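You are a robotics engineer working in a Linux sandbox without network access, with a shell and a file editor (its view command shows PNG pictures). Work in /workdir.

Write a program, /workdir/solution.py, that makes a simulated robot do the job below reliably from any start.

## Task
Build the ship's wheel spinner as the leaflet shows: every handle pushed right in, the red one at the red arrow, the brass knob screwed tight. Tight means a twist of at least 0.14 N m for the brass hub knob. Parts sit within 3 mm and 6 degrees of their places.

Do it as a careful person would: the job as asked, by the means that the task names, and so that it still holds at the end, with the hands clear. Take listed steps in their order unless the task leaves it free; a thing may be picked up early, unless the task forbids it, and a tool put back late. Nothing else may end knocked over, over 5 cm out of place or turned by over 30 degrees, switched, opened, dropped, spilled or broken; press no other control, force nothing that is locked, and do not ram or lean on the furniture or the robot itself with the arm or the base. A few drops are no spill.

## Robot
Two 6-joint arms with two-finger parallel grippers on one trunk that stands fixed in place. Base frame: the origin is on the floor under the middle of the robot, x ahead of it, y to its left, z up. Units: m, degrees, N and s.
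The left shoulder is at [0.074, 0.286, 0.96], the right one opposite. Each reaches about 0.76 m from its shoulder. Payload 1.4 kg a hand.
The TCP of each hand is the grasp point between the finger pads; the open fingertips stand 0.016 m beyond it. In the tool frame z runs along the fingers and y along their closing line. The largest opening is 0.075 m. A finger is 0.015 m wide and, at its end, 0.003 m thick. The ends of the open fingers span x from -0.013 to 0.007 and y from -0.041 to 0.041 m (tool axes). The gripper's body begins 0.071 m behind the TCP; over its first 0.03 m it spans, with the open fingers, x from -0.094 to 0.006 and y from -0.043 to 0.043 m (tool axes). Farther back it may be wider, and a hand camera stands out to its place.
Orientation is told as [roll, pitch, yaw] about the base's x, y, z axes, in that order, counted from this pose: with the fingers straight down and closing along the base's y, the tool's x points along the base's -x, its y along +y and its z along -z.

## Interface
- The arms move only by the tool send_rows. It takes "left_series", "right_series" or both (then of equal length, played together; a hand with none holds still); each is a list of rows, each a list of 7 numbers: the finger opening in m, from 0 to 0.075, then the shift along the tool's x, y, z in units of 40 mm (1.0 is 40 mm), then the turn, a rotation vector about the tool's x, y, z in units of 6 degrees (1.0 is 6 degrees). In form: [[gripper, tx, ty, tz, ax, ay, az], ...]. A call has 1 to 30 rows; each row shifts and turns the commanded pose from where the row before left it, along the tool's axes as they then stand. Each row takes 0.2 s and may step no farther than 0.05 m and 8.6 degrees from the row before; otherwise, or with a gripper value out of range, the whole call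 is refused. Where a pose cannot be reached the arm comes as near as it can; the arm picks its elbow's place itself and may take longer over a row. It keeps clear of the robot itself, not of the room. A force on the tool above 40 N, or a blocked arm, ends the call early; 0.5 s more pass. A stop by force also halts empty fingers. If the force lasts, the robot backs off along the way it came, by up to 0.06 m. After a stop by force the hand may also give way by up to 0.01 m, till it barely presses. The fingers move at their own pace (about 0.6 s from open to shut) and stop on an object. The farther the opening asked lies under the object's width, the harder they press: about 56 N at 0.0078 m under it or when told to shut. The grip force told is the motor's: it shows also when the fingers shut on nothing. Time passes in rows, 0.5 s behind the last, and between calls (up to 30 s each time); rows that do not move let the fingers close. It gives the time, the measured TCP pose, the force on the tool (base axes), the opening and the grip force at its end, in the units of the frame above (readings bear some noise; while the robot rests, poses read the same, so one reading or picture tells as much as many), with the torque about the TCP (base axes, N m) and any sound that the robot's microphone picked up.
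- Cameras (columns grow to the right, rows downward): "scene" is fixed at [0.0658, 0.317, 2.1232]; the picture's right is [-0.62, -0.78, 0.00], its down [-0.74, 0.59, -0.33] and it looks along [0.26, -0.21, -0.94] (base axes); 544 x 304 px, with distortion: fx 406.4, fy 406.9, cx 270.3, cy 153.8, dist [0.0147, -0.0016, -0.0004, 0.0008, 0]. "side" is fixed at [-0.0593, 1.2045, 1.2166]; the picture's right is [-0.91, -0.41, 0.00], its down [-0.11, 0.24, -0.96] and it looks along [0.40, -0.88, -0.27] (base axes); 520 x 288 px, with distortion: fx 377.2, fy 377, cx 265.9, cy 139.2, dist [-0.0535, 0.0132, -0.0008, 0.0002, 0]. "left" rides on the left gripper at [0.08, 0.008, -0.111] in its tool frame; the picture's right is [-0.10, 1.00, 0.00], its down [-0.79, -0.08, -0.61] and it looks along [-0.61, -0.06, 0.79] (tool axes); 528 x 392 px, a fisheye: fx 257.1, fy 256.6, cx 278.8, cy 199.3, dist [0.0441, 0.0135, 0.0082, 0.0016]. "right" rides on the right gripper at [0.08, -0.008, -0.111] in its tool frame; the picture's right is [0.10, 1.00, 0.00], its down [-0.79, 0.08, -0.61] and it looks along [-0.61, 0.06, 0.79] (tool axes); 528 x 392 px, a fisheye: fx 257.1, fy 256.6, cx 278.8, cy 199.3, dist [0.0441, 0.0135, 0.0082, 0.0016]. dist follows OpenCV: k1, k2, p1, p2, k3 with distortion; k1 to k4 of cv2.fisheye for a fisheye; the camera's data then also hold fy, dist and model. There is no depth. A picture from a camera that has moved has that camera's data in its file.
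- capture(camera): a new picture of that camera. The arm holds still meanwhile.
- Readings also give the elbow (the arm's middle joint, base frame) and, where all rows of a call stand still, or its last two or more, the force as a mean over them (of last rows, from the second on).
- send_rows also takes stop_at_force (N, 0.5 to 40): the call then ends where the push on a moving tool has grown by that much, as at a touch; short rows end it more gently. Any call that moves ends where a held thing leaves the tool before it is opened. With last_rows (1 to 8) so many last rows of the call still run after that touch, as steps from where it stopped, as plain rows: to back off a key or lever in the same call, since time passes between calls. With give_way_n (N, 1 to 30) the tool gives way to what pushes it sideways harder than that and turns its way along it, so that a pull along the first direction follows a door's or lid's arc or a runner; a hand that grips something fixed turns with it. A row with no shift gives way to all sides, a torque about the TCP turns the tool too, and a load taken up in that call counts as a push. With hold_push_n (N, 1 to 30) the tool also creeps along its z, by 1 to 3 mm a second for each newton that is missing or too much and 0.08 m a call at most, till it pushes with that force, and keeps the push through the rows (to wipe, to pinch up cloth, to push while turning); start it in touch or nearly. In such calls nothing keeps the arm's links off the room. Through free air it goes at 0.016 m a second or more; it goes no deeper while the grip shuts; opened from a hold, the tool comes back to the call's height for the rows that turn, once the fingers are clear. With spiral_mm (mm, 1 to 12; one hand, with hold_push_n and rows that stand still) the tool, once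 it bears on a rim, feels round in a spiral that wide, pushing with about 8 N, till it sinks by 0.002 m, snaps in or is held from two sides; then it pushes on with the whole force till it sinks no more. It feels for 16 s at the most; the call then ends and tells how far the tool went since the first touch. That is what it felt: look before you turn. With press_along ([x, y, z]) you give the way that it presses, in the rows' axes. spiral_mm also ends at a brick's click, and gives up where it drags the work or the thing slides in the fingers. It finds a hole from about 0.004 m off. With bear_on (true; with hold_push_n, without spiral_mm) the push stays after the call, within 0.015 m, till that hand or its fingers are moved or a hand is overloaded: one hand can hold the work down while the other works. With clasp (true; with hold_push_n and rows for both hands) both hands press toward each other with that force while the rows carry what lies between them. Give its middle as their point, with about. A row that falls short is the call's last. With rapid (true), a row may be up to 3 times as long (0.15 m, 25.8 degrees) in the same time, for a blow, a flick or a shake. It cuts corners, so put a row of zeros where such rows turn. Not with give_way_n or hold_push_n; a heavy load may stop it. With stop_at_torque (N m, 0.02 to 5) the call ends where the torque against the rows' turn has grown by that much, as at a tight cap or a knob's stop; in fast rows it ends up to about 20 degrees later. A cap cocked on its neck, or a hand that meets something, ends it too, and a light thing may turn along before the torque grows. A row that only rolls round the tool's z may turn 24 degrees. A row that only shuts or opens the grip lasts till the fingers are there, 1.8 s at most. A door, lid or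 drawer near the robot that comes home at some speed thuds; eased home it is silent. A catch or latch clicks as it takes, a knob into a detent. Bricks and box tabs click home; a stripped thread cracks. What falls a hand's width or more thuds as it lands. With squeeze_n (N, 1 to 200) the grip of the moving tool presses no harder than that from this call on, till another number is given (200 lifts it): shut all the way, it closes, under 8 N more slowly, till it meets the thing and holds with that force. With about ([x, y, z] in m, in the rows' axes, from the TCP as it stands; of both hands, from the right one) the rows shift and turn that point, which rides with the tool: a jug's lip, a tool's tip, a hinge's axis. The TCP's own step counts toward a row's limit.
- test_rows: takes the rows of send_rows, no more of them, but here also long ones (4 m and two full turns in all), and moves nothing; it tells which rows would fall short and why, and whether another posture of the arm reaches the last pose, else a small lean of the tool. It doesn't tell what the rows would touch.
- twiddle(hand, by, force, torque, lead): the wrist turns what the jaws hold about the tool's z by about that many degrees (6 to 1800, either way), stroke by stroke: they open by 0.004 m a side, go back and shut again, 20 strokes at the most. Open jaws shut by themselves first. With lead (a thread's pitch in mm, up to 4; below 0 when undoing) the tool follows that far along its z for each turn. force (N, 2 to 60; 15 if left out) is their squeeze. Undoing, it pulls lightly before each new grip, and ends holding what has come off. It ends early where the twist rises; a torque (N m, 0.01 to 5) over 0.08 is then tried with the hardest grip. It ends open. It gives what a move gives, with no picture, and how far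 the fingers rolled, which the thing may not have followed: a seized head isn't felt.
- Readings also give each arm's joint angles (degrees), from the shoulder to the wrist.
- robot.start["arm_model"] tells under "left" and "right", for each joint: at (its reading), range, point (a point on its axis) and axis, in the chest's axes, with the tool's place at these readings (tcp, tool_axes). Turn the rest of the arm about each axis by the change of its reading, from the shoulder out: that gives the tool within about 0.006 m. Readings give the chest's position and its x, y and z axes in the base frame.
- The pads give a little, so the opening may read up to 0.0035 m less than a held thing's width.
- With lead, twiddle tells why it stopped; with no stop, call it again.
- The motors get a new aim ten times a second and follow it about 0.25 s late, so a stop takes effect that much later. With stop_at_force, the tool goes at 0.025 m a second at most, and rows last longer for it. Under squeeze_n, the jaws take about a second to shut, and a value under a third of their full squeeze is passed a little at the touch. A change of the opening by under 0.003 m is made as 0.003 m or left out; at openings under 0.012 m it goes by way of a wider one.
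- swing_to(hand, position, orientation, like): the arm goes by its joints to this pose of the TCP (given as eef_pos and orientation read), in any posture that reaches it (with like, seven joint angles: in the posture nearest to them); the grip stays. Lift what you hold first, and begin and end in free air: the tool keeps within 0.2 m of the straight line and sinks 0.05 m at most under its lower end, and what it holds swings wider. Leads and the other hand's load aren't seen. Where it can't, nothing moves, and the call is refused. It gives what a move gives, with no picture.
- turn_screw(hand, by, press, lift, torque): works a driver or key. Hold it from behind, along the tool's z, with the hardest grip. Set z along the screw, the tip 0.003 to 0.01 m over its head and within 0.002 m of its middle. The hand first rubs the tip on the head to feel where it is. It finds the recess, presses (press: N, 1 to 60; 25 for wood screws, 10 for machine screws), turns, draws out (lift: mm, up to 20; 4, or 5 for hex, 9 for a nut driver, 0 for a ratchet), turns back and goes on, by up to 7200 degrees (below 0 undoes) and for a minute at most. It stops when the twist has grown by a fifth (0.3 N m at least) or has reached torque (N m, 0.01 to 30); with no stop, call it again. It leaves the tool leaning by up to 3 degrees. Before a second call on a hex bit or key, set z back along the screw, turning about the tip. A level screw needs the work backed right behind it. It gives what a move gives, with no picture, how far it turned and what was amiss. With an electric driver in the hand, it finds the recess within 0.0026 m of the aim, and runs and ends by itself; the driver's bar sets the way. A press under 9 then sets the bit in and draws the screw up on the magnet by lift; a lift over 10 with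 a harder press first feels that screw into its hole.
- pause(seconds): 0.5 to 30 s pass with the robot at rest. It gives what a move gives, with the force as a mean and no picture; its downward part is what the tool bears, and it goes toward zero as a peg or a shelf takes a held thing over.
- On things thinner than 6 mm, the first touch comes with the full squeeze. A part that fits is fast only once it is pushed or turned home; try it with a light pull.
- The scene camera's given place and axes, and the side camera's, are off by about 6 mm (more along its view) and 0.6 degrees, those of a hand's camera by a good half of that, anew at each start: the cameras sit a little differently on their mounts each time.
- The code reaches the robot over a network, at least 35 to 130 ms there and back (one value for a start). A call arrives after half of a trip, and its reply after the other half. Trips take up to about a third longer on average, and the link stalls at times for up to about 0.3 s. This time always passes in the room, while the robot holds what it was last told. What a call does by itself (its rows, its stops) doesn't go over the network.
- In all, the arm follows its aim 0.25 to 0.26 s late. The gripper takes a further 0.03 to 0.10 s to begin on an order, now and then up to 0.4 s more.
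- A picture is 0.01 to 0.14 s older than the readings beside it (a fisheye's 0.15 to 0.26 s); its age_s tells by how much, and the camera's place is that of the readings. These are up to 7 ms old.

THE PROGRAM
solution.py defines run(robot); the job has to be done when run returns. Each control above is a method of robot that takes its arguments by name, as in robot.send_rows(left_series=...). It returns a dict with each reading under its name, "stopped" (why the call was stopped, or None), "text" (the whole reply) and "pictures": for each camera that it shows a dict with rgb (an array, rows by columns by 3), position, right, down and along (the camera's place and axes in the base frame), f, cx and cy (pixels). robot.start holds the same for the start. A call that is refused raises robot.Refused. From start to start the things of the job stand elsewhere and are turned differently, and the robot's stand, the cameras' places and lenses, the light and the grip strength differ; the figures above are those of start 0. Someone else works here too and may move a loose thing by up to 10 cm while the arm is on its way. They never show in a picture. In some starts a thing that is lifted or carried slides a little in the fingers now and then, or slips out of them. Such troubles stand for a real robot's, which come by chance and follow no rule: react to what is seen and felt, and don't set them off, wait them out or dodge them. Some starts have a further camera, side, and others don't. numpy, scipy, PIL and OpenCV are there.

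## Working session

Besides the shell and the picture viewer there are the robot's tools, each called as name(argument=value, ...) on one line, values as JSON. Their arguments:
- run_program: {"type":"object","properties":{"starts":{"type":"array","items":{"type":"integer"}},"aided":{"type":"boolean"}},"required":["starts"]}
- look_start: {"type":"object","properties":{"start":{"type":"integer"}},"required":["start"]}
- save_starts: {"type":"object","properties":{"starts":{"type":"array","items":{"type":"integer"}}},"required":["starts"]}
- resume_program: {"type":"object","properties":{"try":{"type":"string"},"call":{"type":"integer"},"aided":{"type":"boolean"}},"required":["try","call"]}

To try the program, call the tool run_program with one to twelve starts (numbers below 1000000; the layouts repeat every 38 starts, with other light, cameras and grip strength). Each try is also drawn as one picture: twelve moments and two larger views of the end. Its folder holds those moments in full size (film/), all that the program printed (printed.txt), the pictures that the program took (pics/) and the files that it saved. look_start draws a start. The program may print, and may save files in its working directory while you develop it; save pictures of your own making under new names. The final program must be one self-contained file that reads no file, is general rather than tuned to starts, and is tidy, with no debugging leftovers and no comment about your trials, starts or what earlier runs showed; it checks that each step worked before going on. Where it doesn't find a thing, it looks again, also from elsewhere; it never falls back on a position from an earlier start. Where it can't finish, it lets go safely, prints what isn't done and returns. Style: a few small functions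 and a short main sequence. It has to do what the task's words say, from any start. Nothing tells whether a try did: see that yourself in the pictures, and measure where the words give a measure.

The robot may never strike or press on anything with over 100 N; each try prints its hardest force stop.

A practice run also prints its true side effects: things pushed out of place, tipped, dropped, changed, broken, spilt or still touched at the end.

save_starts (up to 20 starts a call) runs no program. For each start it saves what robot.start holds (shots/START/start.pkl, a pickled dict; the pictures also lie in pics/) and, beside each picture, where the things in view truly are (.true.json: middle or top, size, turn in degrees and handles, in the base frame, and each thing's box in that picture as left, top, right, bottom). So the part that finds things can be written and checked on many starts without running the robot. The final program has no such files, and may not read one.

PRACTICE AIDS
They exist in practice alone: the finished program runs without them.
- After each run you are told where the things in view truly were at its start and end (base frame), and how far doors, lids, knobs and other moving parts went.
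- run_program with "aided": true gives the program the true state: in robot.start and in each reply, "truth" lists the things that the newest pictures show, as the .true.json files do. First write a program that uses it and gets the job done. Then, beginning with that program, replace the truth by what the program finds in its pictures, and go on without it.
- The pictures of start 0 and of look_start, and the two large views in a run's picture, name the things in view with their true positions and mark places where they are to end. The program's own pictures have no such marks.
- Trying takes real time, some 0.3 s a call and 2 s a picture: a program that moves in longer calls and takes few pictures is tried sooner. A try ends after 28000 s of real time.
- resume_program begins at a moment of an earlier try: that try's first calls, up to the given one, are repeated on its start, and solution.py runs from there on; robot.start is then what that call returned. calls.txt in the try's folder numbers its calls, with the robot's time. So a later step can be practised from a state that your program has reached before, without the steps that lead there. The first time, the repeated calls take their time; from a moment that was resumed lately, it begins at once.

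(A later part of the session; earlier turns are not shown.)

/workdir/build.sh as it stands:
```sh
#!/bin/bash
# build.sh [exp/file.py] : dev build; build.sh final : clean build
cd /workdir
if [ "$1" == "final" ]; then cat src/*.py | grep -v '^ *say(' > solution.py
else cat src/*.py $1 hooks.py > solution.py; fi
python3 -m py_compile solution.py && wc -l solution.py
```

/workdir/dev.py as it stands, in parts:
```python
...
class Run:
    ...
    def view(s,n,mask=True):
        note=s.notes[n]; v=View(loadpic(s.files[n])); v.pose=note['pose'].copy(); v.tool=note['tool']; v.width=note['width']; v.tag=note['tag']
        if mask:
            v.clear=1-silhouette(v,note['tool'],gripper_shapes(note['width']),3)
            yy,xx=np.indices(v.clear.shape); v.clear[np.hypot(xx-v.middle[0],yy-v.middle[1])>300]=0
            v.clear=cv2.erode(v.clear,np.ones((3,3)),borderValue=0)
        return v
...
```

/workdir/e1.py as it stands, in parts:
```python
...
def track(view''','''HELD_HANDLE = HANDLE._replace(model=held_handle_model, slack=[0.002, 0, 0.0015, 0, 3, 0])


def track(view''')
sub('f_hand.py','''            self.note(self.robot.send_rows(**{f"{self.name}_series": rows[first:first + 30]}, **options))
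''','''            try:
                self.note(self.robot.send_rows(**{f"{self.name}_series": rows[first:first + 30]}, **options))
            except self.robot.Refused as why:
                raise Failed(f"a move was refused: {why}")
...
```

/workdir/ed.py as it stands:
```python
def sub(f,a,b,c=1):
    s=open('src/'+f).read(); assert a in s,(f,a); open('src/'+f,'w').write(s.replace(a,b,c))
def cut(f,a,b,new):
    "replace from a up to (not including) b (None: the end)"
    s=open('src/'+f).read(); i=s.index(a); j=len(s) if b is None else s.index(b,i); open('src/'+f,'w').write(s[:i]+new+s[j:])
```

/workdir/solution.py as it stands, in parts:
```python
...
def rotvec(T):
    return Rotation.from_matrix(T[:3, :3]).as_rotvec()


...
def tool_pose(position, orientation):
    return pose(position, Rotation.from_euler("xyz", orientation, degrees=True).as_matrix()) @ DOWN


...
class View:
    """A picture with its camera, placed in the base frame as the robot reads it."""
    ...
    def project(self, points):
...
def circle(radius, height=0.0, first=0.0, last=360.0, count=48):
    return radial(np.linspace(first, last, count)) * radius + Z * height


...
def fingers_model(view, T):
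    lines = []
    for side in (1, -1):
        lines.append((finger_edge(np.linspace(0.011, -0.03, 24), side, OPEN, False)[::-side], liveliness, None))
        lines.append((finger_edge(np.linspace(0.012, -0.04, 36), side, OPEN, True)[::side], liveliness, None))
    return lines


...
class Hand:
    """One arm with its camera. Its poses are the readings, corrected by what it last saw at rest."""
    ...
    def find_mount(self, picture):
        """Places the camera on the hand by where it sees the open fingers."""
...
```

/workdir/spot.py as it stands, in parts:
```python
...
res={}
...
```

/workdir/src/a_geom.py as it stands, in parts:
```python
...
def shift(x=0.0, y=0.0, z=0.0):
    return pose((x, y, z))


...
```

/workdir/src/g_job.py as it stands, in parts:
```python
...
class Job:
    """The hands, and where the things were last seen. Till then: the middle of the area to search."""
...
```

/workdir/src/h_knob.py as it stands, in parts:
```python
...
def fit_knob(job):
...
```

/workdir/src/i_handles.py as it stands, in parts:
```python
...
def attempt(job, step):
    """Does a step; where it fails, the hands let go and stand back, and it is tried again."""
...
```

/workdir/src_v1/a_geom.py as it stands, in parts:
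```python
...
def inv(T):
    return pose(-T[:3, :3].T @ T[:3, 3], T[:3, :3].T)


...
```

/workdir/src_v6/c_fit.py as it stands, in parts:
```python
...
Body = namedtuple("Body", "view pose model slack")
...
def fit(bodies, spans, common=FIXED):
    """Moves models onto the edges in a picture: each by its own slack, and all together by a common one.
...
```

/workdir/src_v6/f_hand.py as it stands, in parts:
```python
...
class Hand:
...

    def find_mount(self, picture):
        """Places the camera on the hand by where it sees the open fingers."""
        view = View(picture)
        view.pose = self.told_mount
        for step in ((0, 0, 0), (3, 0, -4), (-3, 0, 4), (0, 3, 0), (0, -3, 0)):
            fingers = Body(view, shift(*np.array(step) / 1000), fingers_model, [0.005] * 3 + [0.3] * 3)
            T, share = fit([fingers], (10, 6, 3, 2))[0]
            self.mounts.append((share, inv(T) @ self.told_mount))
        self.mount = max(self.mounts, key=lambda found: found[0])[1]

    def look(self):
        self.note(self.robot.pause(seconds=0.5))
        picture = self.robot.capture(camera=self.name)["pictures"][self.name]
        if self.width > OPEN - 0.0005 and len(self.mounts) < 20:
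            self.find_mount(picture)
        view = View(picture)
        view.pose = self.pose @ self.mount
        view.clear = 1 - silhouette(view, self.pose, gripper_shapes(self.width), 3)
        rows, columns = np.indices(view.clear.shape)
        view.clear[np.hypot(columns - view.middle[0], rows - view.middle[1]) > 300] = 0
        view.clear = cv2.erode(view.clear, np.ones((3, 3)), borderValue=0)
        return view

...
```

View /workdir/v/a.png

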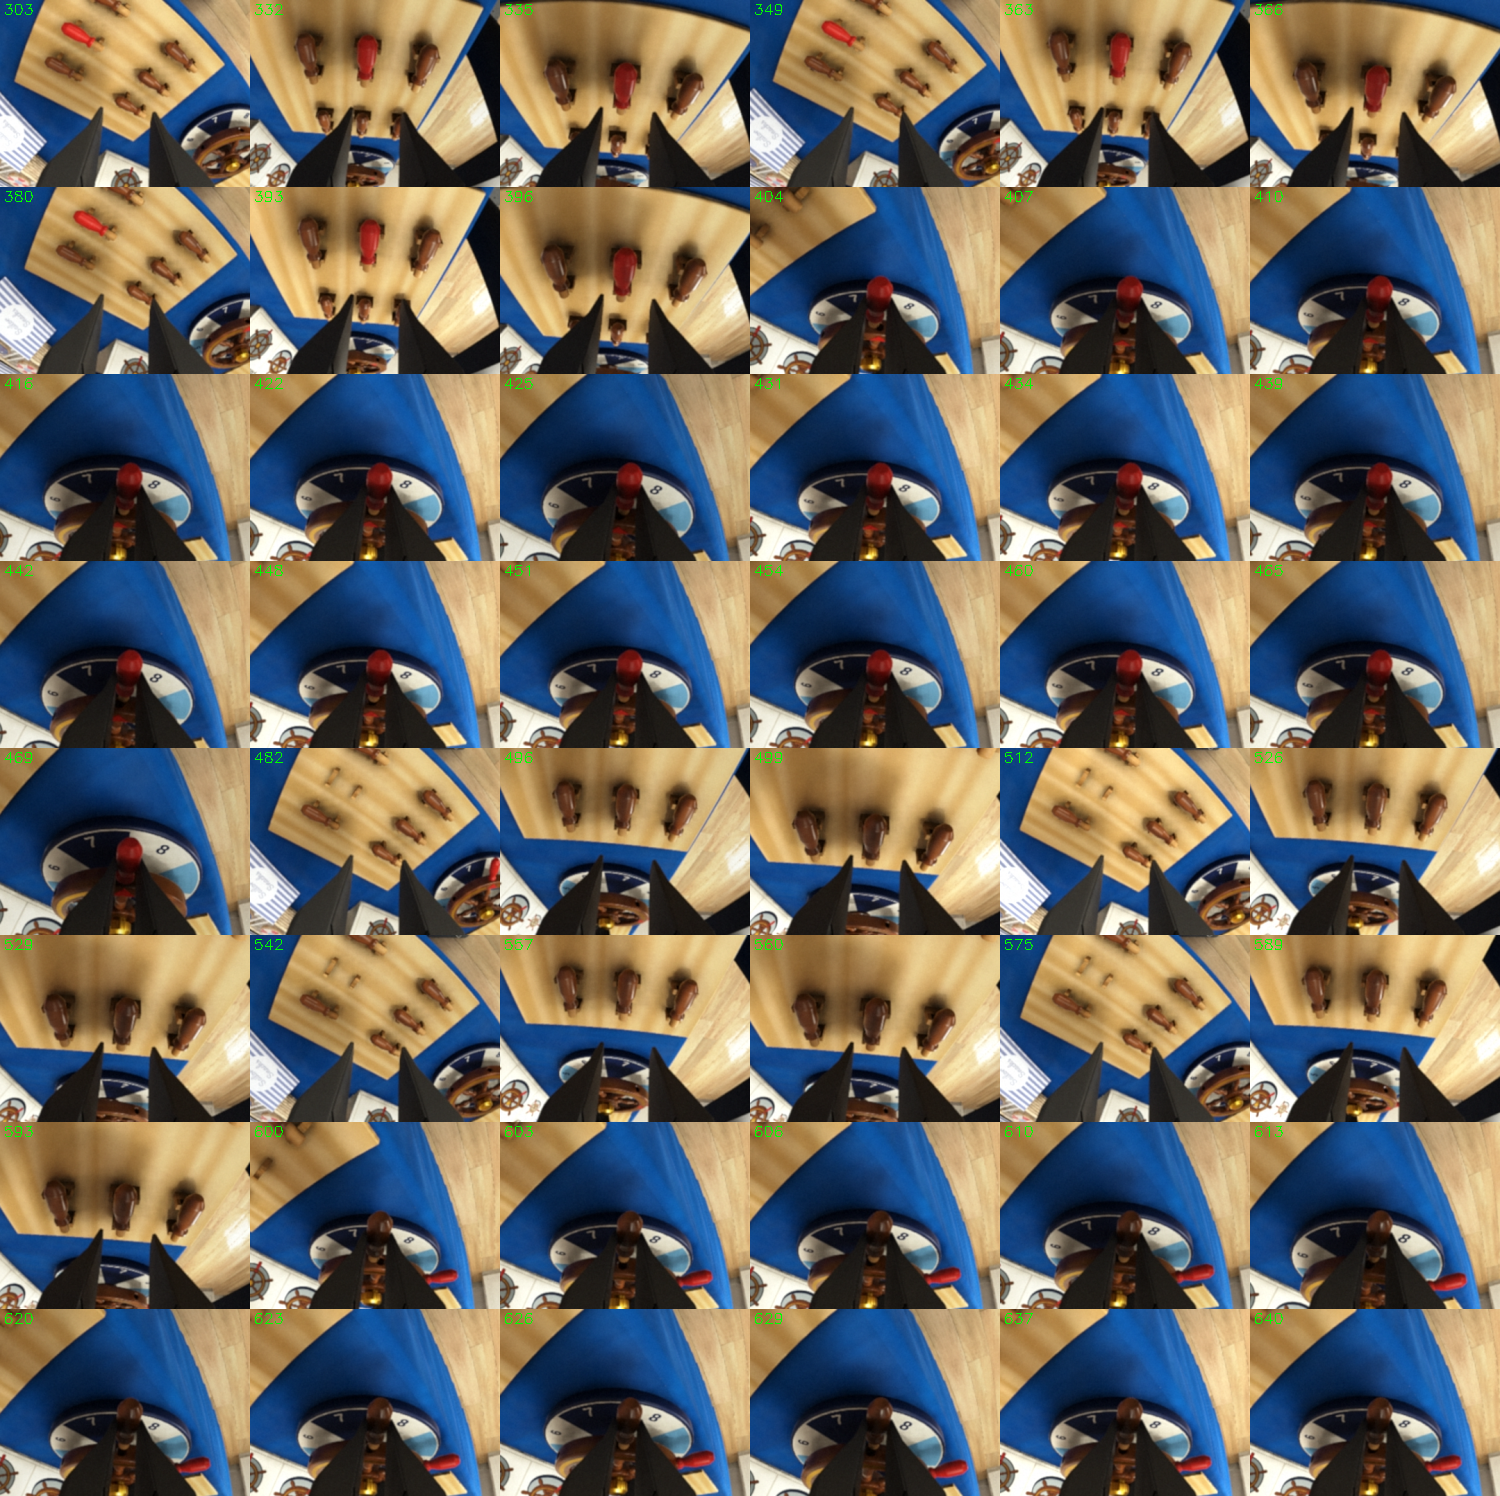

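```bash
cd /workdir && ls *.py | tr '\n' ' '; cat hooks.py | head -50; sed -n '/^class View/,/^def redness/p; /^def seek_edges/,/^# -.* the parts/p; /^def finger_edge/,/^def hole_edge/p' solution.py; cat runs/059_start274/pics/003_right.json
```

```text
calls.py chk.py dev.py e1.py ed.py edge.py h1.py h10.py h11.py h12.py h13.py h14.py h2.py h3.py h4.py h5.py h6.py h7.py h8.py h9.py hooks.py jumps.py k1.py k2.py k3.py k4.py k5.py k6.py k7.py k8.py k9.py layouts.py lg.py mm.py mont.py sh.py sheet.py solution.py solution_037.py solution_042.py solution_048.py solution_058.py spot.py spot2.py st.py t1.py t10.py t11.py t12.py t13.py t14.py t15.py t16.py t2.py t3.py t4.py t5.py t6.py t7.py t8.py t9.py tt.py up.py 

# ======== dev hooks
import pickle as _pk, time as _time, traceback as _tb
np.set_printoptions(precision=4, suppress=True, linewidth=200)
_LOG = dict(calls=[], fits=[], notes=[])
def desc(T): return f"{(T[:3,3]*1e3).round(1)} tilt {np.degrees(np.cross(Z,T[:3,2]))[:2].round(1)} yaw {azimuth(T[:3,0]):.1f}"
class _Proxy:
    def __init__(s, r): s._r = r; s.n = 0; s.start = r.start; s.Refused = r.Refused; s.last = r.start
    def __getattr__(s, k):
        f = getattr(s._r, k)
        def g(**a):
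            s.n += 1
            try: r = f(**a)
            except s.Refused as e:
                say(f'  {k} REFUSED {e}'); _LOG['calls'].append((s.n, k, a, dict(text=str(e)))); raise
            _LOG['calls'].append((s.n, k, a, {x: y for x, y in r.items() if x != 'pictures'}))
            if k != 'capture': s.last = r
            else: s.truth = r.get('truth'); s.pic = s.n
            if r.get('stopped') and VERBOSE: say(f'  {k} stopped: {str(r["stopped"])[:160]}')
            return r
        return g
VERBOSE = True
_fit = fit
def fit(bodies, spans, common=FIXED):
    res = _fit(bodies, spans, common)
    for (view, guess, model, slack), (T, q) in zip(bodies, res):
        if hasattr(view, 'tag') and getattr(model, '__name__', '') != 'fingers_model':
            _LOG['fits'].append(dict(tag=view.tag, pose=view.pose.copy(), clear=cv2.imencode('.png', np.uint8(view.clear * 255))[1], guess=guess, T=T, q=q, model=getattr(model, '__name__', '?'), joint=len(bodies) > 1))
    return res
_look = Hand.look
def _look2(self, *a, **k):
    v = _look(self, *a, **k); v.tag = (self.robot.n, self.name)
    _LOG['notes'].append(dict(tag=v.tag, pose=v.pose.copy(), tool=self.pose, read=self.read, mount=self.mount, width=self.width, truth=self.robot.truth))
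    return v
Hand.look = _look2
_F = None
def say(*a):
    global _F
    if _F is None: _F = open('log.txt', 'w')
    print(f'#{_P.n}', *a, file=_F, flush=True)
_attempt = attempt
def attempt(job, step):
    _LOG.setdefault('jobs', {})[_P.n] = dict({k: v for k, v in vars(job).items() if k not in ('left', 'right')},
        **{h.name: {k: (list(v) if k == 'mounts' else copy(v)) for k, v in vars(h).items() if k != 'robot'} for h in (job.left, job.right)})
    return _attempt(job, step)
def saved_job(robot, run, n):
    d = _pk.load(open(f'/workdir/runs/{run}/log.pkl', 'rb'))['jobs'][n]; job = Job.__new__(Job); vars(job).update(d)
    for name in ('left', 'right'):
        h = Hand.__new__(Hand); vars(h).update(d[name]); h.robot = robot; h.note(robot.start); setattr(job, name, h)
class View:
    """A picture with its camera, placed in the base frame as the robot reads it."""

    def __init__(self, picture):
        self.rgb = picture["rgb"].astype(np.float32)
        axes = np.column_stack([picture[k] for k in ("right", "down", "along")])
        self.pose = pose(picture["position"], Rotation.from_matrix(axes).as_matrix())
        self.focal = np.array([picture["f"], picture.get("fy", picture["f"])])
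        self.middle = np.array([picture["cx"], picture["cy"]])
        self.dist = np.asarray(picture.get("dist", np.zeros(5)), float)
        self.fisheye = picture.get("model") == "fisheye"
        self.clear = np.ones(self.rgb.shape[:2], np.float32)

    def project(self, points):
        p = apply(inv(self.pose), points)
        if self.fisheye:
            r = np.maximum(np.hypot(p[..., 0], p[..., 1]), 1e-9)
            t = np.minimum(np.arctan2(r, p[..., 2]), 1.5)
            xy = p[..., :2] * (t * np.polyval([*self.dist[3::-1], 1], t * t) / r)[..., None]
        else:
            k1, k2, p1, p2, k3 = self.dist
            x, y = np.moveaxis(p[..., :2] / np.maximum(p[..., 2:], 1e-3), -1, 0)
            r2 = np.minimum(x * x + y * y, 2.0)
            g = 1 + r2 * (k1 + r2 * (k2 + r2 * k3))
            xy = np.stack([x * g + 2 * p1 * x * y + p2 * (r2 + 2 * x * x),
                           y * g + 2 * p2 * x * y + p1 * (r2 + 2 * y * y)], -1)
        return xy * self.focal + self.middle

    def sample(self, image, pixels):
        return map_coordinates(image, [pixels[..., 1], pixels[..., 0]], order=1, cval=0.0)

    def plan(self, centre, half, step):
        """The picture laid onto the centre pose's xy plane, and where that plane is seen."""
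        line = np.arange(-round(half / step), round(half / step) + 1) * step
        x, y = np.meshgrid(line, line)
        pixels = self.project(apply(centre, np.stack([x, y, 0 * x], -1))).astype(np.float32)
        return [cv2.remap(image, pixels, None, cv2.INTER_LINEAR) for image in (self.rgb, self.clear)]

    def without(self, T, shapes, margin=2):
        """This view with some shapes masked out."""
        view = copy(self)
        view.clear = self.clear * (1 - silhouette(self, T, shapes, margin))
        return view


def redness(rgb):
def seek_edges(view, T, lines, span):
    """For each model point the strongest edge across its line.

    A line is (points, colour measure, mask or None); the measure is higher on its left as seen.
    Returns the points, the edges' pixels, their normals, and which points have an edge.
    """
    offsets = np.arange(-span - 2, span + 2.01, 0.5)
    found = []
    for points, measure, free in lines:
        pixels = view.project(apply(T, points))
        normals = unit(np.gradient(pixels, axis=0))[:, ::-1] * [1, -1]
        across = pixels[:, None] + normals[:, None] * offsets[:, None]
        colours = np.stack([view.sample(view.rgb[..., c], across) for c in range(3)], -1)
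        slope = 2 * gaussian_filter1d(measure(colours), 1.5, axis=1, order=1, mode="nearest")
        peak = np.argmax((slope * (1 - 0.4 * (offsets / span) ** 2))[:, 4:-4], axis=1) + 4
        rows = np.arange(len(peak))
        a, b, c = (slope[rows, peak + k] for k in (-1, 0, 1))
        offset = offsets[peak] + 0.5 * np.clip(0.5 * (a - c) / np.minimum(a - 2 * b + c, -1e-6), -2, 2)
        edges = pixels + normals * offset[:, None]
        clear = view.clear if free is None else view.clear * free
        seen = view.sample(clear, pixels) > 0.99
        good = (b > 2.5) & (b > 0.95 * np.maximum(a, c)) & (view.sample(view.clear, edges) > 0.99)
        found.append((points[seen], edges[seen], normals[seen], good[seen]))
    return [np.concatenate(part) for part in zip(*found)]


# A model in a view, with its slack: how far its pose may be off along and about its own axes (m and degrees).
Body = namedtuple("Body", "view pose model slack")
FIXED = [0, 0, 0, 0, 0, 0]
FLAT = [0.01, 0.01, 0, 0, 0, 8]
LOOSE = [0.015, 0.015, 0.015, 5, 5, 8]


def fit(bodies, spans, common=FIXED):
    """Moves models onto the edges in a picture: each by its own slack, and all together by a common one.

    Returns for each its pose and the share of its visible edge points that agree with it.
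    """
    view, first = bodies[0].view, bodies[0].pose
    slack = np.ravel(np.array([common] + [body.slack for body in bodies]) * np.r_[1, 1, 1, np.radians([1, 1, 1])])
    basis = np.diag(slack)[slack > 0]

    def placed(amounts):
        group, *own = map(nudge, (amounts @ basis).reshape(-1, 6))
        return [first @ group @ inv(first) @ body.pose @ step for body, step in zip(bodies, own)]

    def misses(amounts):
        pixels = view.project(np.vstack([apply(T, found[0]) for T, found in zip(placed(amounts), sought)]))
        return np.sum((pixels - edges) * normals, axis=1)

    amounts = np.zeros(len(basis))
    for span in spans:
        lines = [body.model(body.view, T) for body, T in zip(bodies, placed(amounts))]
        sought = [seek_edges(body.view, T, own, span) for body, T, own in zip(bodies, placed(amounts), lines)]
        _, edges, normals, good = (np.concatenate(part) for part in zip(*sought))
        if good.sum() < 10:
            return [(body.pose, 0.0) for body in bodies]
        miss = misses(amounts)
        slopes = np.column_stack([(misses(amounts + e / 1000) - miss) * 1000 for e in np.eye(len(basis))])
        for _ in range(8):
            weighted = slopes.T * good / (1 + (miss / max(span / 4, 0.5)) ** 2) ** 1.5
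            change = -np.linalg.solve(weighted @ slopes + np.eye(len(basis)), weighted @ miss + amounts)
            amounts, miss = amounts + change, miss + slopes @ change
    agreeing = np.split(good & (abs(miss) < 0.8), np.cumsum([len(found[0]) for found in sought])[:-1])
    return [(T, agree.sum() / max(len(agree), 0.15 * sum(len(line[0]) for line in own), 20))
            for T, agree, own in zip(placed(amounts), agreeing, lines)]


# ---------------------------------------------------------------- the parts
def finger_edge(z, side, opening, outer):
    x = np.full(len(z), 0.006) if outer else np.interp(z, FINGER_Z, FINGER_BACK)
    return np.column_stack([x, side * (opening / 2 + outer * np.interp(z, FINGER_Z, FINGER_THICK)), z])


def gripper_shapes(opening):
    shapes = [box((-0.094, -0.06, -0.105), (0.008, 0.06, -0.061))]
    for side in (1, -1):
        for z in (FINGER_Z[:4], FINGER_Z[3:]):
            outer = finger_edge(z, side, opening, True)
            inner = outer * [1, 0, 1] + [0, side * opening / 2, 0]
            shapes.append(np.vstack([outer, inner, finger_edge(z, side, opening, False)]))
    return shapes


def fingers_model(view, T):
    lines = []
    for side in (1, -1):
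        lines.append((finger_edge(np.linspace(0.011, -0.03, 24), side, OPEN, False)[::-side], liveliness, None))
        lines.append((finger_edge(np.linspace(0.012, -0.04, 36), side, OPEN, True)[::side], liveliness, None))
    return lines


def base_model(view, T):
    """The dial's white border and the edges of its eight fields."""
    free = 1 - silhouette(view, T, POST, 2)
    lines = [(circle(0.109, count=140), redness, free)]
    for k in range(8):
        lines.append((segment(0.032 * radial(45 * k), 0.102 * radial(45 * k), 24)[::1 if k % 2 else -1], redness, free))
    return lines


def board_model(view, T):
    return [(outline(view, T, BOARD_SHAPE, 4), warmth, None)]


def hole_edge(angle):
{"position": [0.3622, -0.2327, 1.0163], "right": [-0.3299, 0.9439, -0.0164], "down": [0.6326, 0.234, 0.7383], "along": [0.7007, 0.2331, -0.6742], "f": 257.1, "cx": 278.8, "cy": 199.3, "fy": 256.6, "dist": [0.0441, 0.0135, 0.0082, 0.0016], "model": "fisheye", "age_s": 0.168}
```

```bash
cd /workdir && cat > mnt.py <<'EOF'
import sys,glob,json,cv2,numpy as np
from solution import *
TOLD={'left':([0.08,0.008,-0.111],[-0.10,1,0],[-0.79,-0.08,-0.61]),'right':([0.08,-0.008,-0.111],[0.10,1,0],[-0.79,0.08,-0.61])}
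def load(f):
    j=json.load(open(f[:-4]+'.json')); j['rgb']=cv2.imread(f)[...,::-1].copy(); return j
def told(name):
    import pickle; s=pickle.load(open('shots/0/start.pkl','rb'))
    return inv(tool_pose(s[name+'_eef_pos'],s[name+'_orientation']))@View(s['pictures'][name]).pose
def mounts(f,name):
    h=Hand.__new__(Hand); h.told_mount=told(name); h.mounts=[]; h.find_mount(load(f)); return h
def show(h,m):
    D=inv(h.told_mount)@m; return 'd(cam) mm %s deg %s'%((D[:3,3]*1e3).round(1),np.degrees(rotvec(D)).round(2))
def overlay(f,h,m):
    v=View(load(f)); v.pose=m; im=cv2.resize(np.clip(255*(v.rgb[...,::-1]/255)**0.55,0,255).astype('u1'),None,fx=3,fy=3,interpolation=cv2.INTER_CUBIC)
    for p,_,_ in fingers_model(v,np.eye(4)):
        for u in v.project(p): cv2.circle(im,tuple(np.int32((u+.5)*3-.5)),1,(0,255,0),-1)
    return im[400:900,300:1300]
if __name__=='__main__':
    d=sys.argv[1]; ims=[]
    for n in sys.argv[2:]:
        f=f'runs/{d}/pics/{n}.png'; h=mounts(f,n[4:])
        for q,m in h.mounts: print(n,'%.2f'%q,show(h,m))
        ims.append(overlay(f,h,h.mount))
    cv2.imwrite('v/a.png',np.vstack(ims))
EOF
python3 mnt.py 059_start274 000_right 003_right 060_right
```

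```text
000_right 0.42 d(cam) mm [-0.8 -5.2 12.1] deg [ 0.01 -0.07 -0.15]
000_right 0.41 d(cam) mm [-0.8 -5.5 12.2] deg [-0.   -0.06 -0.14]
000_right 0.41 d(cam) mm [-0.8 -5.4 12.1] deg [ 0.02 -0.07 -0.14]
000_right 0.42 d(cam) mm [-0.8 -7.4 12.6] deg [ 0.02 -0.03 -0.12]
000_right 0.53 d(cam) mm [ 1.   7.7 -2.3] deg [-0.12  0.    0.05]
003_right 0.40 d(cam) mm [-0.8 -4.1 11.6] deg [ 0.01 -0.06 -0.15]
003_right 0.40 d(cam) mm [-0.8 -4.2 11.7] deg [ 0.   -0.06 -0.14]
003_right 0.38 d(cam) mm [-0.8 -4.1 11.6] deg [ 0.02 -0.07 -0.16]
003_right 0.41 d(cam) mm [-0.8 -4.  11.6] deg [ 0.01 -0.06 -0.15]
003_right 0.48 d(cam) mm [-0.3  6.6  3. ] deg [-0.1   0.01  0.02]
060_right 0.39 d(cam) mm [-0.8 -4.1 11.8] deg [ 0.02 -0.06 -0.15]
060_right 0.38 d(cam) mm [-0.8 -4.4 11.9] deg [ 0.02 -0.06 -0.15]
060_right 0.39 d(cam) mm [-0.8 -3.9 11.7] deg [ 0.03 -0.07 -0.15]
060_right 0.95 d(cam) mm [-1.8  5.6  8.5] deg [-0.07 -0.02 -0.08]
060_right 0.50 d(cam) mm [-0.1  6.6  2.3] deg [-0.07 -0.01 -0.01]
```

View /workdir/v/a.png

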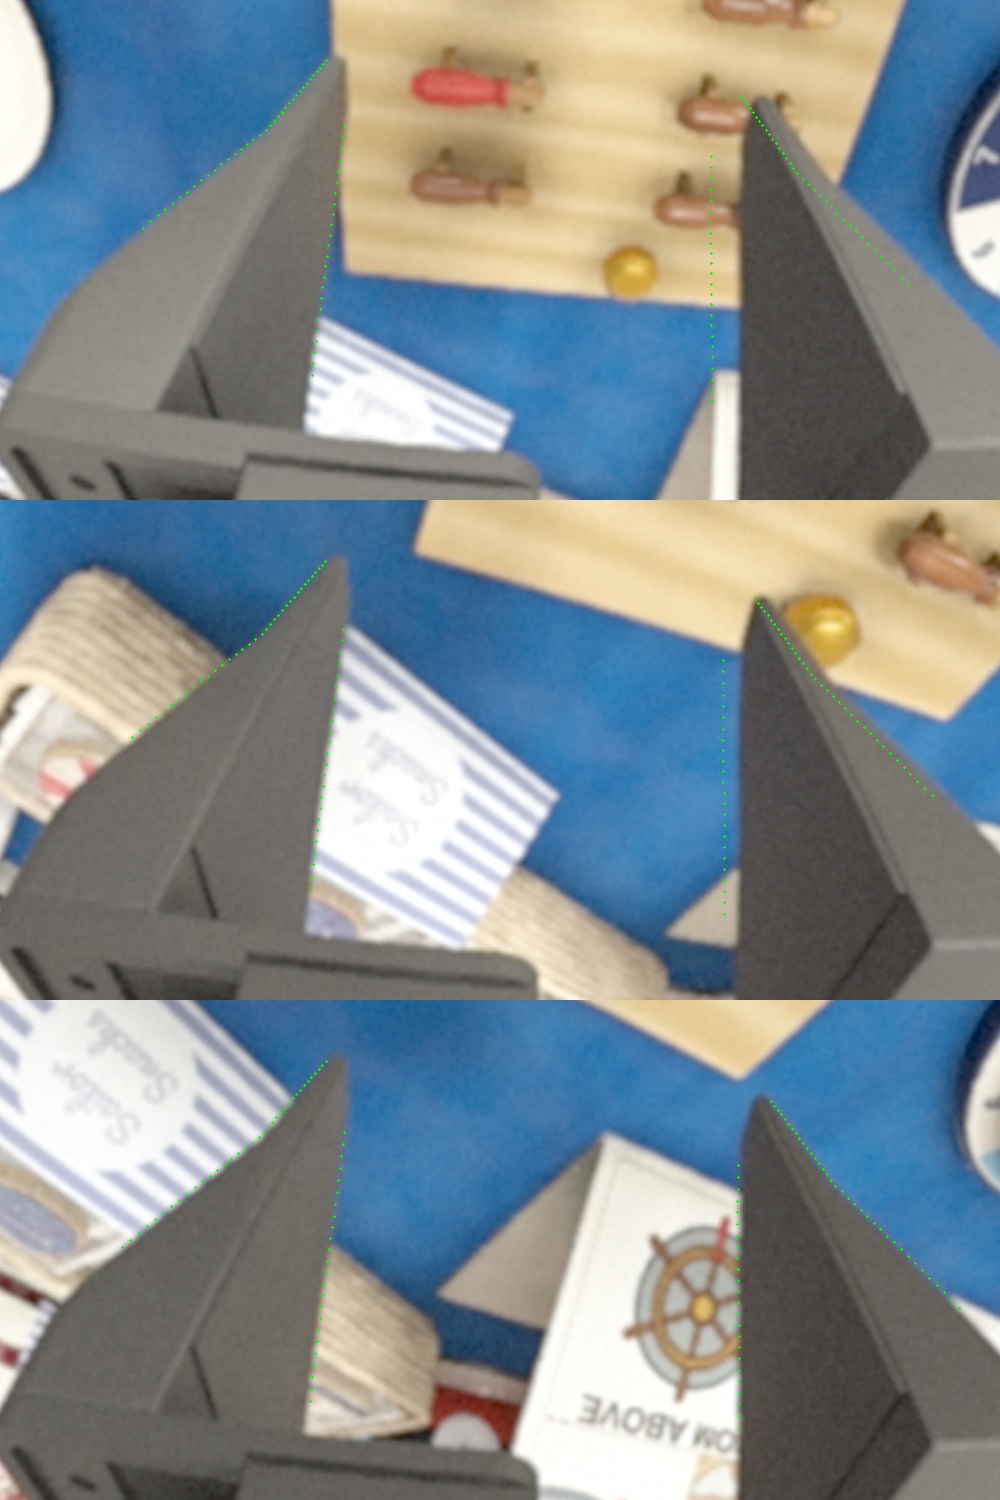

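save_starts(starts=[274])

```text
shots/274: start.pkl, pics/000_scene.true.json, pics/000_right.true.json, pics/000_left.true.json, pics/000_side.true.json
```

```bash
cd /workdir && nproc && cat > mnt2.py <<'EOF'
import pickle
from mnt import *
s=pickle.load(open('shots/274/start.pkl','rb'))
for name,ns in (('right',('000','003','060')),('left',('000','008'))):
    tm=inv(tool_pose(s[name+'_eef_pos'],s[name+'_orientation']))@View(s['pictures'][name]).pose
    print(name,tm[:3,3].round(4),told(name)[:3,3].round(4),np.degrees(rotvec(inv(tm)@told(name))).round(2))
    h=Hand.__new__(Hand); h.told_mount=tm; h.mounts=[]
    for n in ns:
        h.find_mount(load(f'runs/059_start274/pics/{n}_{name}.png')); print(n,[round(q,2) for q,_ in h.mounts[-5:]],show(h,h.mount))
EOF
python3 mnt2.py
```

```text
2
right [ 0.0825 -0.0088 -0.11  ] [ 0.0816 -0.0083 -0.1111] [-0.13 -0.09 -0.05]
000 [np.float64(0.38), np.float64(0.39), np.float64(0.37), np.float64(0.42), np.float64(0.18)] d(cam) mm [-0.6 -6.  12.4] deg [-0.01 -0.04 -0.13]
003 [np.float64(0.39), np.float64(0.38), np.float64(0.39), np.float64(0.38), np.float64(0.5)] d(cam) mm [ 1.1  9.3 -2.6] deg [-0.15  0.01  0.05]
060 [np.float64(0.38), np.float64(0.38), np.float64(0.38), np.float64(0.38), np.float64(0.48)] d(cam) mm [ 1.1  9.3 -2.6] deg [-0.15  0.01  0.05]
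left [ 0.0807  0.0084 -0.1105] [ 0.0805  0.0083 -0.1103] [-0.13 -0.04 -0.07]
000 [np.float64(0.93), np.float64(0.93), np.float64(0.93), np.float64(0.93), np.float64(0.5)] d(cam) mm [-0.1  4.5  4. ] deg [-0.08 -0.03 -0.05]
008 [np.float64(0.92), np.float64(0.92), np.float64(0.45), np.float64(0.92), np.float64(0.58)] d(cam) mm [-0.1  4.5  4. ] deg [-0.08 -0.03 -0.05]
```

```bash
cd /workdir && cat > mnt3.py <<'EOF'
import time,pickle
from mnt import *
from multiprocessing import Pool
TM={n:told(n) for n in ('left','right')}
def one(view,step):
    T,q=fit([Body(view, shift(*step), fingers_model, [0.005]*3+[0.3]*3)],(10,6,3,2))[0]; return q,T[:3,3]
def job(a):
    f,name=a; view=View(load(f)); view.pose=TM[name]
    old=max((one(view,np.array(s)/1000) for s in ((0,0,0),(3,0,-4),(-3,0,4),(0,3,0),(0,-3,0))),key=lambda r:r[0])
    t=time.time(); res=[]
    for s in sorted(product((0,-0.005,0.005,-0.01,0.01),repeat=3),key=np.linalg.norm):
        res.append(one(view,s))
        if res[-1][0]>0.85: break
    return f,old,max(res,key=lambda r:r[0]),len(res),time.time()-t
if __name__=='__main__':
    D={}
    for d in sorted(glob.glob('runs/*_start*')):
        if glob.glob(d+'/pics/000_right.png'): D.setdefault(int(d.split('start')[1]),d)
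    for s in range(38): D.setdefault(s,f'shots/{s}')
    A=[(f'{d}/pics/000_{n}.png',n) for d in D.values() for n in TM]
    with Pool(2) as p: R=p.map(job,A)
    pickle.dump(R,open('v/mnt.pkl','wb')); print(len(R))
    print('old',np.percentile([r[1][0] for r in R],[0,1,5,10,50]).round(2),'new',np.percentile([r[2][0] for r in R],[0,1,5,10,50]).round(2))
    O=np.array([r[2][1] for r in R])*1e3; print('offset mean',O.mean(0).round(1),'sd',O.std(0).round(1),'max',abs(O).max(0).round(1))
    for f,o,n,k,t in R:
        if n[0]<0.8 or np.linalg.norm(o[1]-n[1])>0.0008: print(f.split('/')[1],f[-9:-4],'old %.2f'%o[0],(o[1]*1e3).round(1),'new %.2f'%n[0],(n[1]*1e3).round(1),k,'%.1fs'%t)
EOF
export OMP_NUM_THREADS=1; time python3 mnt3.py
```

```text
340
old [0.52 0.73 0.79 0.82 0.93] new [0.68 0.74 0.8  0.83 0.92]
offset mean [ 0.8 -0.3  0.7] sd [2.9 2.4 3.3] max [ 9.9  6.3 10.7]
003_start3 _left old 0.77 [ 1.9 -0.3  0.3] new 0.77 [ 1.9 -0.3  0.2] 125 4.6s
003_start3 right old 0.59 [-3.3 -1.3 -1.4] new 0.68 [-3.9 -0.9  0.3] 125 3.0s
007_start22 _left old 0.68 [ 2.8 -0.8  1.9] new 0.69 [ 2.7 -0.8  1.9] 125 3.2s
027_start63 _left old 0.72 [ 2.4  4.2 -0.8] new 0.74 [ 2.5  4.2 -1. ] 125 2.4s
031_start102 _left old 0.79 [ 0.9  0.4 -1.9] new 0.79 [ 0.9  0.4 -1.9] 125 4.0s
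035_start124 right old 0.73 [ 0.  -2.1  1.7] new 0.74 [-0.  -2.1  2. ] 125 3.9s
036_start178 _left old 0.75 [3.6 0.5 1.2] new 0.76 [3.6 0.5 1.1] 125 2.8s
037_start194 right old 0.77 [ 3.5 -1.8  2.7] new 0.78 [ 3.4 -1.8  2.9] 125 3.3s
037_start207 _left old 0.78 [-0.5 -2.7  2. ] new 0.78 [-0.5 -2.7  2. ] 125 2.7s
043_start227 _left old 0.73 [ 2.5 -0.2  0.1] new 0.73 [ 2.5 -0.2  0.1] 125 3.9s
048_start241 right old 0.79 [0.9 1.2 3. ] new 0.79 [0.9 1.2 2.9] 125 3.8s
049_start251 _left old 0.79 [-2.   0.9  3.1] new 0.79 [-2.   0.9  3.1] 125 4.2s
049_start251 right old 0.79 [ 1.9 -1.   1.8] new 0.78 [ 1.9 -1.1  1.6] 125 3.0s
058_start264 _left old 0.75 [ 0.3  0.  -3. ] new 0.76 [ 0.2 -0.  -2.8] 125 2.7s
059_start274 right old 0.53 [ 4.8 -1.5  6.7] new 0.91 [ 9.9  0.8 -2.8] 7 0.2s
37 right old 0.78 [-1.6  0.9 -1.1] new 0.78 [-1.6  0.9 -1.1] 125 3.2s
real	1m53.985s
user	3m42.247s
sys	0m0.400s
```

```bash
cd /workdir && python3 - <<'EOF'
from ed import *
cut('f_hand.py','    def find_mount(self, picture):','    def look(self):','''    def find_mount(self, picture):
        """Places the camera on the hand by where it sees the open fingers, searching wider till they fit well."""
        view, fits = View(picture), []
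        view.pose = self.told_mount
        for step in sorted(product((0, -0.005, 0.005, -0.01, 0.01), repeat=3), key=np.linalg.norm):
            fingers = Body(view, shift(*step), fingers_model, [0.005] * 3 + [0.3] * 3)
            T, share = fit([fingers], (10, 6, 3, 2))[0]
            fits.append((share, inv(T) @ self.told_mount))
            if share > 0.85 and len(fits) >= 7:
                break
        self.mounts.append(max(fits, key=lambda found: found[0]))
        self.mount = max(self.mounts, key=lambda found: found[0])[1]

''')
sub('f_hand.py','len(self.mounts) < 20','len(self.mounts) < 4')
EOF
./build.sh final; python3 mnt2.py | grep -v '^left \[\|^right \['; grep -c "not to be seen in the hand" runs/*/printed.txt | grep -v ':0'; sed -n '/^def knob_model/,/^def match/p; /^def brassiness/,/^def greenness/p; /^def yellowness/,/^def warmth/p; /^def ratio/,/^def brassiness/p;/^def brass_tone/,/^def find/p' solution.py; ls runs/059_start278/pics | grep png | sed 's/.png//; s/_left/L/; s/_right/R/' | sort -n | tr '\n' ' ' | cut -c1-260
```

```text
1518 solution.py
000 [np.float64(0.9)] d(cam) mm [-1.5  7.5  8. ] deg [-0.05 -0.04 -0.11]
003 [np.float64(0.9), np.float64(0.94)] d(cam) mm [-1.5  7.3  8.3] deg [-0.09 -0.02 -0.09]
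060 [np.float64(0.9), np.float64(0.94), np.float64(0.96)] d(cam) mm [-1.6  7.1  8.3] deg [-0.1  -0.04 -0.13]
000 [np.float64(0.93)] d(cam) mm [-0.1  4.5  4. ] deg [-0.08 -0.03 -0.05]
008 [np.float64(0.93), np.float64(0.92)] d(cam) mm [-0.1  4.5  4. ] deg [-0.08 -0.03 -0.05]
runs/058_start264/printed.txt:1
runs/059_start278/printed.txt:1
def yellowness(rgb):
    return rgb[..., 1] - rgb[..., 2]


def warmth(rgb):
def ratio(rgb, a, b):
    return np.log((rgb[..., a] + 8) / (rgb[..., b] + 8))


def brassiness(rgb):
def brassiness(rgb):
    return rgb[..., 1] - 1.7 * rgb[..., 2]


def greenness(rgb):
def knob_model(view, T):
    """The knob's outline, and the near side of its shoulder."""
    near = azimuth(apply(inv(T), view.pose[:3, 3]))
    return [(outline(view, T, KNOB_SHAPE, 2), brassiness, 1 - silhouette(view, T, [KNOB_FOOT], 1)),
            (circle(0.0155, 0.0163, near - 55, near + 55, 16), greenness, None)]


# ---------------------------------------------------------------- searching

def match(image, seen, template, weight):
def brass_tone(rgb):
    return np.clip((ratio(rgb, 1, 2) - 0.6) / 0.6, 0, 1)


# How a part is searched for (its tone, its picture, half that picture's size, its grain, its turns) and then
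# fitted (its edges, the turn at which they repeat, its slack, the share of the edges that must agree).
Part = namedtuple("Part", "name tone draw size step yaws model period slack enough")
BASE = Part("base", dial_tone, draw_base, 0.13, 0.004, range(0, 180, 10), base_model, 90, LOOSE, 0.7)
BOARD = Part("handle board", pine_tone, draw_board, 0.2, 0.006, range(-30, 31, 6), board_model, 180, LOOSE, 0.6)
WHEEL = Part("wheel", brown_tone, draw_shapes(WHEEL_SHAPES, 20), 0.14, 0.003, range(-30, 30, 6), wheel_model, 60, LOOSE, 0.5)
KNOB = Part("knob", brass_tone, draw_shapes([KNOB_SHAPE], 14), 0.07, 0.002, [0], knob_model, 360, FLAT, 0.4)
HANDLE = Part("handle", brown_tone, draw_shapes([BULB, NECK], 8), 0.05, 0.002, range(0, 360, 15),
              handle_model, 360, FLAT, 0.45)
HELD_HANDLE = HANDLE._replace(model=held_handle_model, slack=[0.002, 0, 0.0015, 0, 3, 0])


def track(view, part, guess, slack=None):
    """Fits a part near a guess, searching first narrowly and then more widely for its edges."""
    body = Body(view, guess, part.model, part.slack if slack is None else slack)
    return max((fit([body], spans)[0] for spans in ((5, 3, 2, 2), (16, 12, 8, 5, 3, 2, 2))), key=lambda found: found[1])


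def find(view, part, near, reach, count=2):
000L 000R 000_scene 000_side 003R 008L 012L 016L 020L 029L 034L 037L 043L 050L 054L 057L 064L 071L 075L 081L 087R 092R 095R 100R 116L 119L 127L 133L 145L 149L 152L 158L 163L 167L 178L 185L 192L 200L 207L 215L 223L 230L 238L 245L 252L 261L 268L 275L 283L 290L 2
```

```bash
cd /workdir && cp solution.py solution_060pre.py; cat exp/steps.py | head -20; sed -n 50,80p hooks.py; cat lg.py | head -40
```

```text
def run(robot):
    L = Hand(robot, 'left')
    L.move(held_pose((.51, .10, .88), -24, 20))
    for name, d in (('out', radial(-24)), ('side', radial(66)), ('up', Z)):
        for size, seq in ((.0005, [1] * 6 + [-1] * 8 + [0] * 2), (.002, [1] * 3 + [-1] * 3 + [1, -1, 1, -1])):
            p0 = L.pose[:3, 3].copy(); cmd = 0; out = []
            for s in seq:
                L.play([shift(*d * size * s) @ L.pose]); cmd += size * s
                e = (L.pose[:3, 3] - p0 - d * cmd) @ np.column_stack([radial(-24), radial(66), Z]) * 1e3
                out.append(f'{cmd*1e3:.1f}:({e[0]:.1f},{e[1]:.1f},{e[2]:.1f})')
            say(name, ' '.join(out))
    for wait in (0, 4):
      for d in (Z, radial(-24), radial(66)):
        p0 = L.pose[:3, 3].copy(); out = []
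        for s in (1, -1, 1, -1):
            T = shift(*d * .01 * s) @ L.pose
            L.play(L.line(T, .003) + [T] * wait)
            e = (L.pose[:3, 3] - p0 - d * .01 * (s > 0)) @ np.column_stack([radial(-24), radial(66), Z]) * 1e3
            L.note(robot.pause(seconds=1))
        h = Hand.__new__(Hand); vars(h).update(d[name]); h.robot = robot; h.note(robot.start); setattr(job, name, h)
    return job
_run = run
def run(robot):
    global _P
    _P = _Proxy(robot); t = _time.process_time()
    try: _run(_P)
    except Exception: print(_tb.format_exc())
    print('calls', _P.n, 'cpu', round(_time.process_time() - t), 'robot time', _P.last.get('time_s'))
    _pk.dump(_LOG, open('log.pkl', 'wb'))

def restore(robot, run, n):
    log = _pk.load(open(f'/workdir/runs/{run}/log.pkl', 'rb')); hands = []
    model = _pk.load(open('/workdir/shots/0/start.pkl', 'rb'))
    for name in ('left', 'right'):
        note = [x for x in log['notes'] if x['tag'][1] == name and x['tag'][0] <= n][-1]
        h = Hand.__new__(Hand); h.robot, h.name = robot, name
        h.root = np.array(model["chest position"]) + np.array(model["arm_model"][name]["point"][0]) * [1, 1, 0]
        h.tilt = note['tool'][:3, :3] @ note['read'][:3, :3].T; h.offset = note['tool'][:3, 3] - note['read'][:3, 3]
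        h.mount = h.told_mount = note['mount']; h.mounts = [(2, h.mount)] * 30
        rows = [c[2][name + '_series'] for c in log['calls'] if c[0] <= n and name + '_series' in c[2]]
        h.opening = rows[-1][-1][0] if rows else OPEN
        h.note(robot.start); hands.append(h)
    return hands, log
def true(name):
    return next((t for t in _P.truth or [] if t['name'].startswith(name)), None)
def truly(name):
    t = true(name)
    return t and f"<{name[:4]} {t['centre'][0]*1e3:.0f} {t['centre'][1]*1e3:.0f} {t['centre'][2]*1e3:.0f} y{t['yaw']:.0f} t{t['tilt']}>"
def truly_in():
    w = true('ship'); H = [t for t in _P.truth or [] if 'wheel handle' in t['name']]
# lg.py run [from to] : the log without the fit lines
import sys,glob,re
d=sorted(glob.glob('runs/'+sys.argv[1]+'*'))
a,b=(int(sys.argv[2]),int(sys.argv[3])) if len(sys.argv)>3 else (0,1e9)
pat=sys.argv[4] if len(sys.argv)>4 else r'^#\d+ (?!   )'
for r in d:
    if len(d)>1: print('--',r)
    for l in open(r+'/log.txt'):
        m=re.match(r'#(\d+)',l)
        if m and a<=int(m[1])<=b and re.search(pat,l): print(re.sub(r' +',' ',l.rstrip()).replace('[ ','[')[:190])
```

```bash
cd /workdir && cat > exp/held.py <<'EOF'


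def run(robot):
    job = Job(robot)
    attempt(job, survey); attempt(job, mount_wheel)
    global screw_knob
    screw_knob = lambda *a: None
    _see = see_held_knob
    try:
        fit_knob(job)
    except Failed as why:
        print("FAILED", why)
EOF
./build.sh exp/held.py
```

```text
1657 solution.py
```

run_program(starts=[264,278], aided=true)

```text
start 264: the program ran to its end; ended at 218 s after 160 calls; force stops 0; side effects: none; picture: runs/061_start264/film.png
truly, at the start (base frame, m): numbered spinner base middle [0.491, 0.129, 0.797], turned 86.0 degrees; ship wheel middle [0.499, 0.42, 0.78], turned 54.0 degrees; wheel handle middle [0.426, -0.109, 0.788], turned 172.0 degrees; wheel handle middle [0.425, -0.234, 0.788], turned 172.0 degrees; wheel handle middle [0.484, -0.109, 0.788], turned 172.0 degrees; red wheel handle middle [0.483, -0.234, 0.788], turned 172.0 degrees; wheel handle middle [0.542, -0.109, 0.788], turned 172.0 degrees; wheel handle middle [0.541, -0.234, 0.788], turned 172.0 degrees; brass hub knob middle [0.594, -0.142, 0.781], turned -90.0 degrees; side plate middle [0.48, -0.64, 0.77], turned -90.0 degrees; handle board middle [0.506, -0.172, 0.773], turned -90.0 degrees
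truly, at the end (base frame, m): numbered spinner base middle [0.491, 0.129, 0.797], turned 86.0 degrees; ship wheel middle [0.491, 0.129, 0.811], turned 38.0 degrees; wheel handle middle [0.426, -0.109, 0.788], turned 179.0 degrees; wheel handle middle [0.426, -0.234, 0.788], turned 179.0 degrees; wheel handle middle [0.484, -0.109, 0.788], turned 179.0 degrees; red wheel handle middle [0.484, -0.234, 0.788], turned 179.0 degrees; wheel handle middle [0.542, -0.109, 0.788], turned 179.0 degrees; wheel handle middle [0.542, -0.234, 0.788], turned 179.0 degrees; brass hub knob middle [0.491, 0.129, 0.843], turned 43.0 degrees; spinner leaflet middle [0.77, 0.08, 0.893], turned -90.0 degrees; handle board middle [0.506, -0.172, 0.773], turned -90.0 degrees; wheel board middle [0.499, 0.42, 0.771], turned -96.0 degrees; side plate middle [0.48, -0.64, 0.77], turned -90.0 degrees; striped menu card middle [0.744, 0.456, 0.802], turned -55.0 degrees; striped menu card middle [0.727, -0.354, 0.799], turned -121.0 degrees
calls 160 cpu 42 robot time 218.0

start 278: the program ran to its end; ended at 140 s after 102 calls; force stops 0; side effects: none; picture: runs/061_start278/film.png
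truly, at the start (base frame, m): numbered spinner base middle [0.42, 0.055, 0.797], turned 109.0 degrees; ship wheel middle [0.393, 0.468, 0.78], turned -153.0 degrees; wheel handle middle [0.373, -0.202, 0.788], turned 174.0 degrees; wheel handle middle [0.376, -0.327, 0.788], turned 174.0 degrees; wheel handle middle [0.431, -0.2, 0.788], turned 174.0 degrees; red wheel handle middle [0.434, -0.325, 0.788], turned 174.0 degrees; wheel handle middle [0.488, -0.198, 0.788], turned 174.0 degrees; wheel handle middle [0.492, -0.323, 0.788], turned 174.0 degrees; brass hub knob middle [0.541, -0.23, 0.781], turned -88.0 degrees; handle board middle [0.454, -0.263, 0.773], turned -88.0 degrees; striped menu card middle [0.677, -0.354, 0.799], turned -121.0 degrees; side plate middle [0.43, -0.64, 0.77], turned -90.0 degrees
truly, at the end (base frame, m): numbered spinner base middle [0.42, 0.055, 0.797], turned 109.0 degrees; ship wheel middle [0.42, 0.055, 0.811], turned 146.0 degrees; wheel handle middle [0.373, -0.202, 0.788], turned 177.0 degrees; wheel handle middle [0.376, -0.327, 0.788], turned 177.0 degrees; wheel handle middle [0.431, -0.2, 0.788], turned 177.0 degrees; red wheel handle middle [0.434, -0.325, 0.788], turned 177.0 degrees; wheel handle middle [0.488, -0.198, 0.788], turned 177.0 degrees; wheel handle middle [0.492, -0.323, 0.788], turned 177.0 degrees; brass hub knob middle [0.42, 0.055, 0.843], turned 7.0 degrees; handle board middle [0.454, -0.263, 0.773], turned -88.0 degrees; spinner leaflet middle [0.72, 0.08, 0.893], turned -90.0 degrees; striped menu card middle [0.677, -0.354, 0.799], turned -121.0 degrees; side plate middle [0.43, -0.64, 0.77], turned -90.0 degrees; wheel board middle [0.447, 0.46, 0.771], turned -89.0 degrees; wrapped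 lifebuoy biscuit middle [0.694, -0.487, 0.831], turned -119.0 degrees
calls 102 cpu 19 robot time 139.8
```

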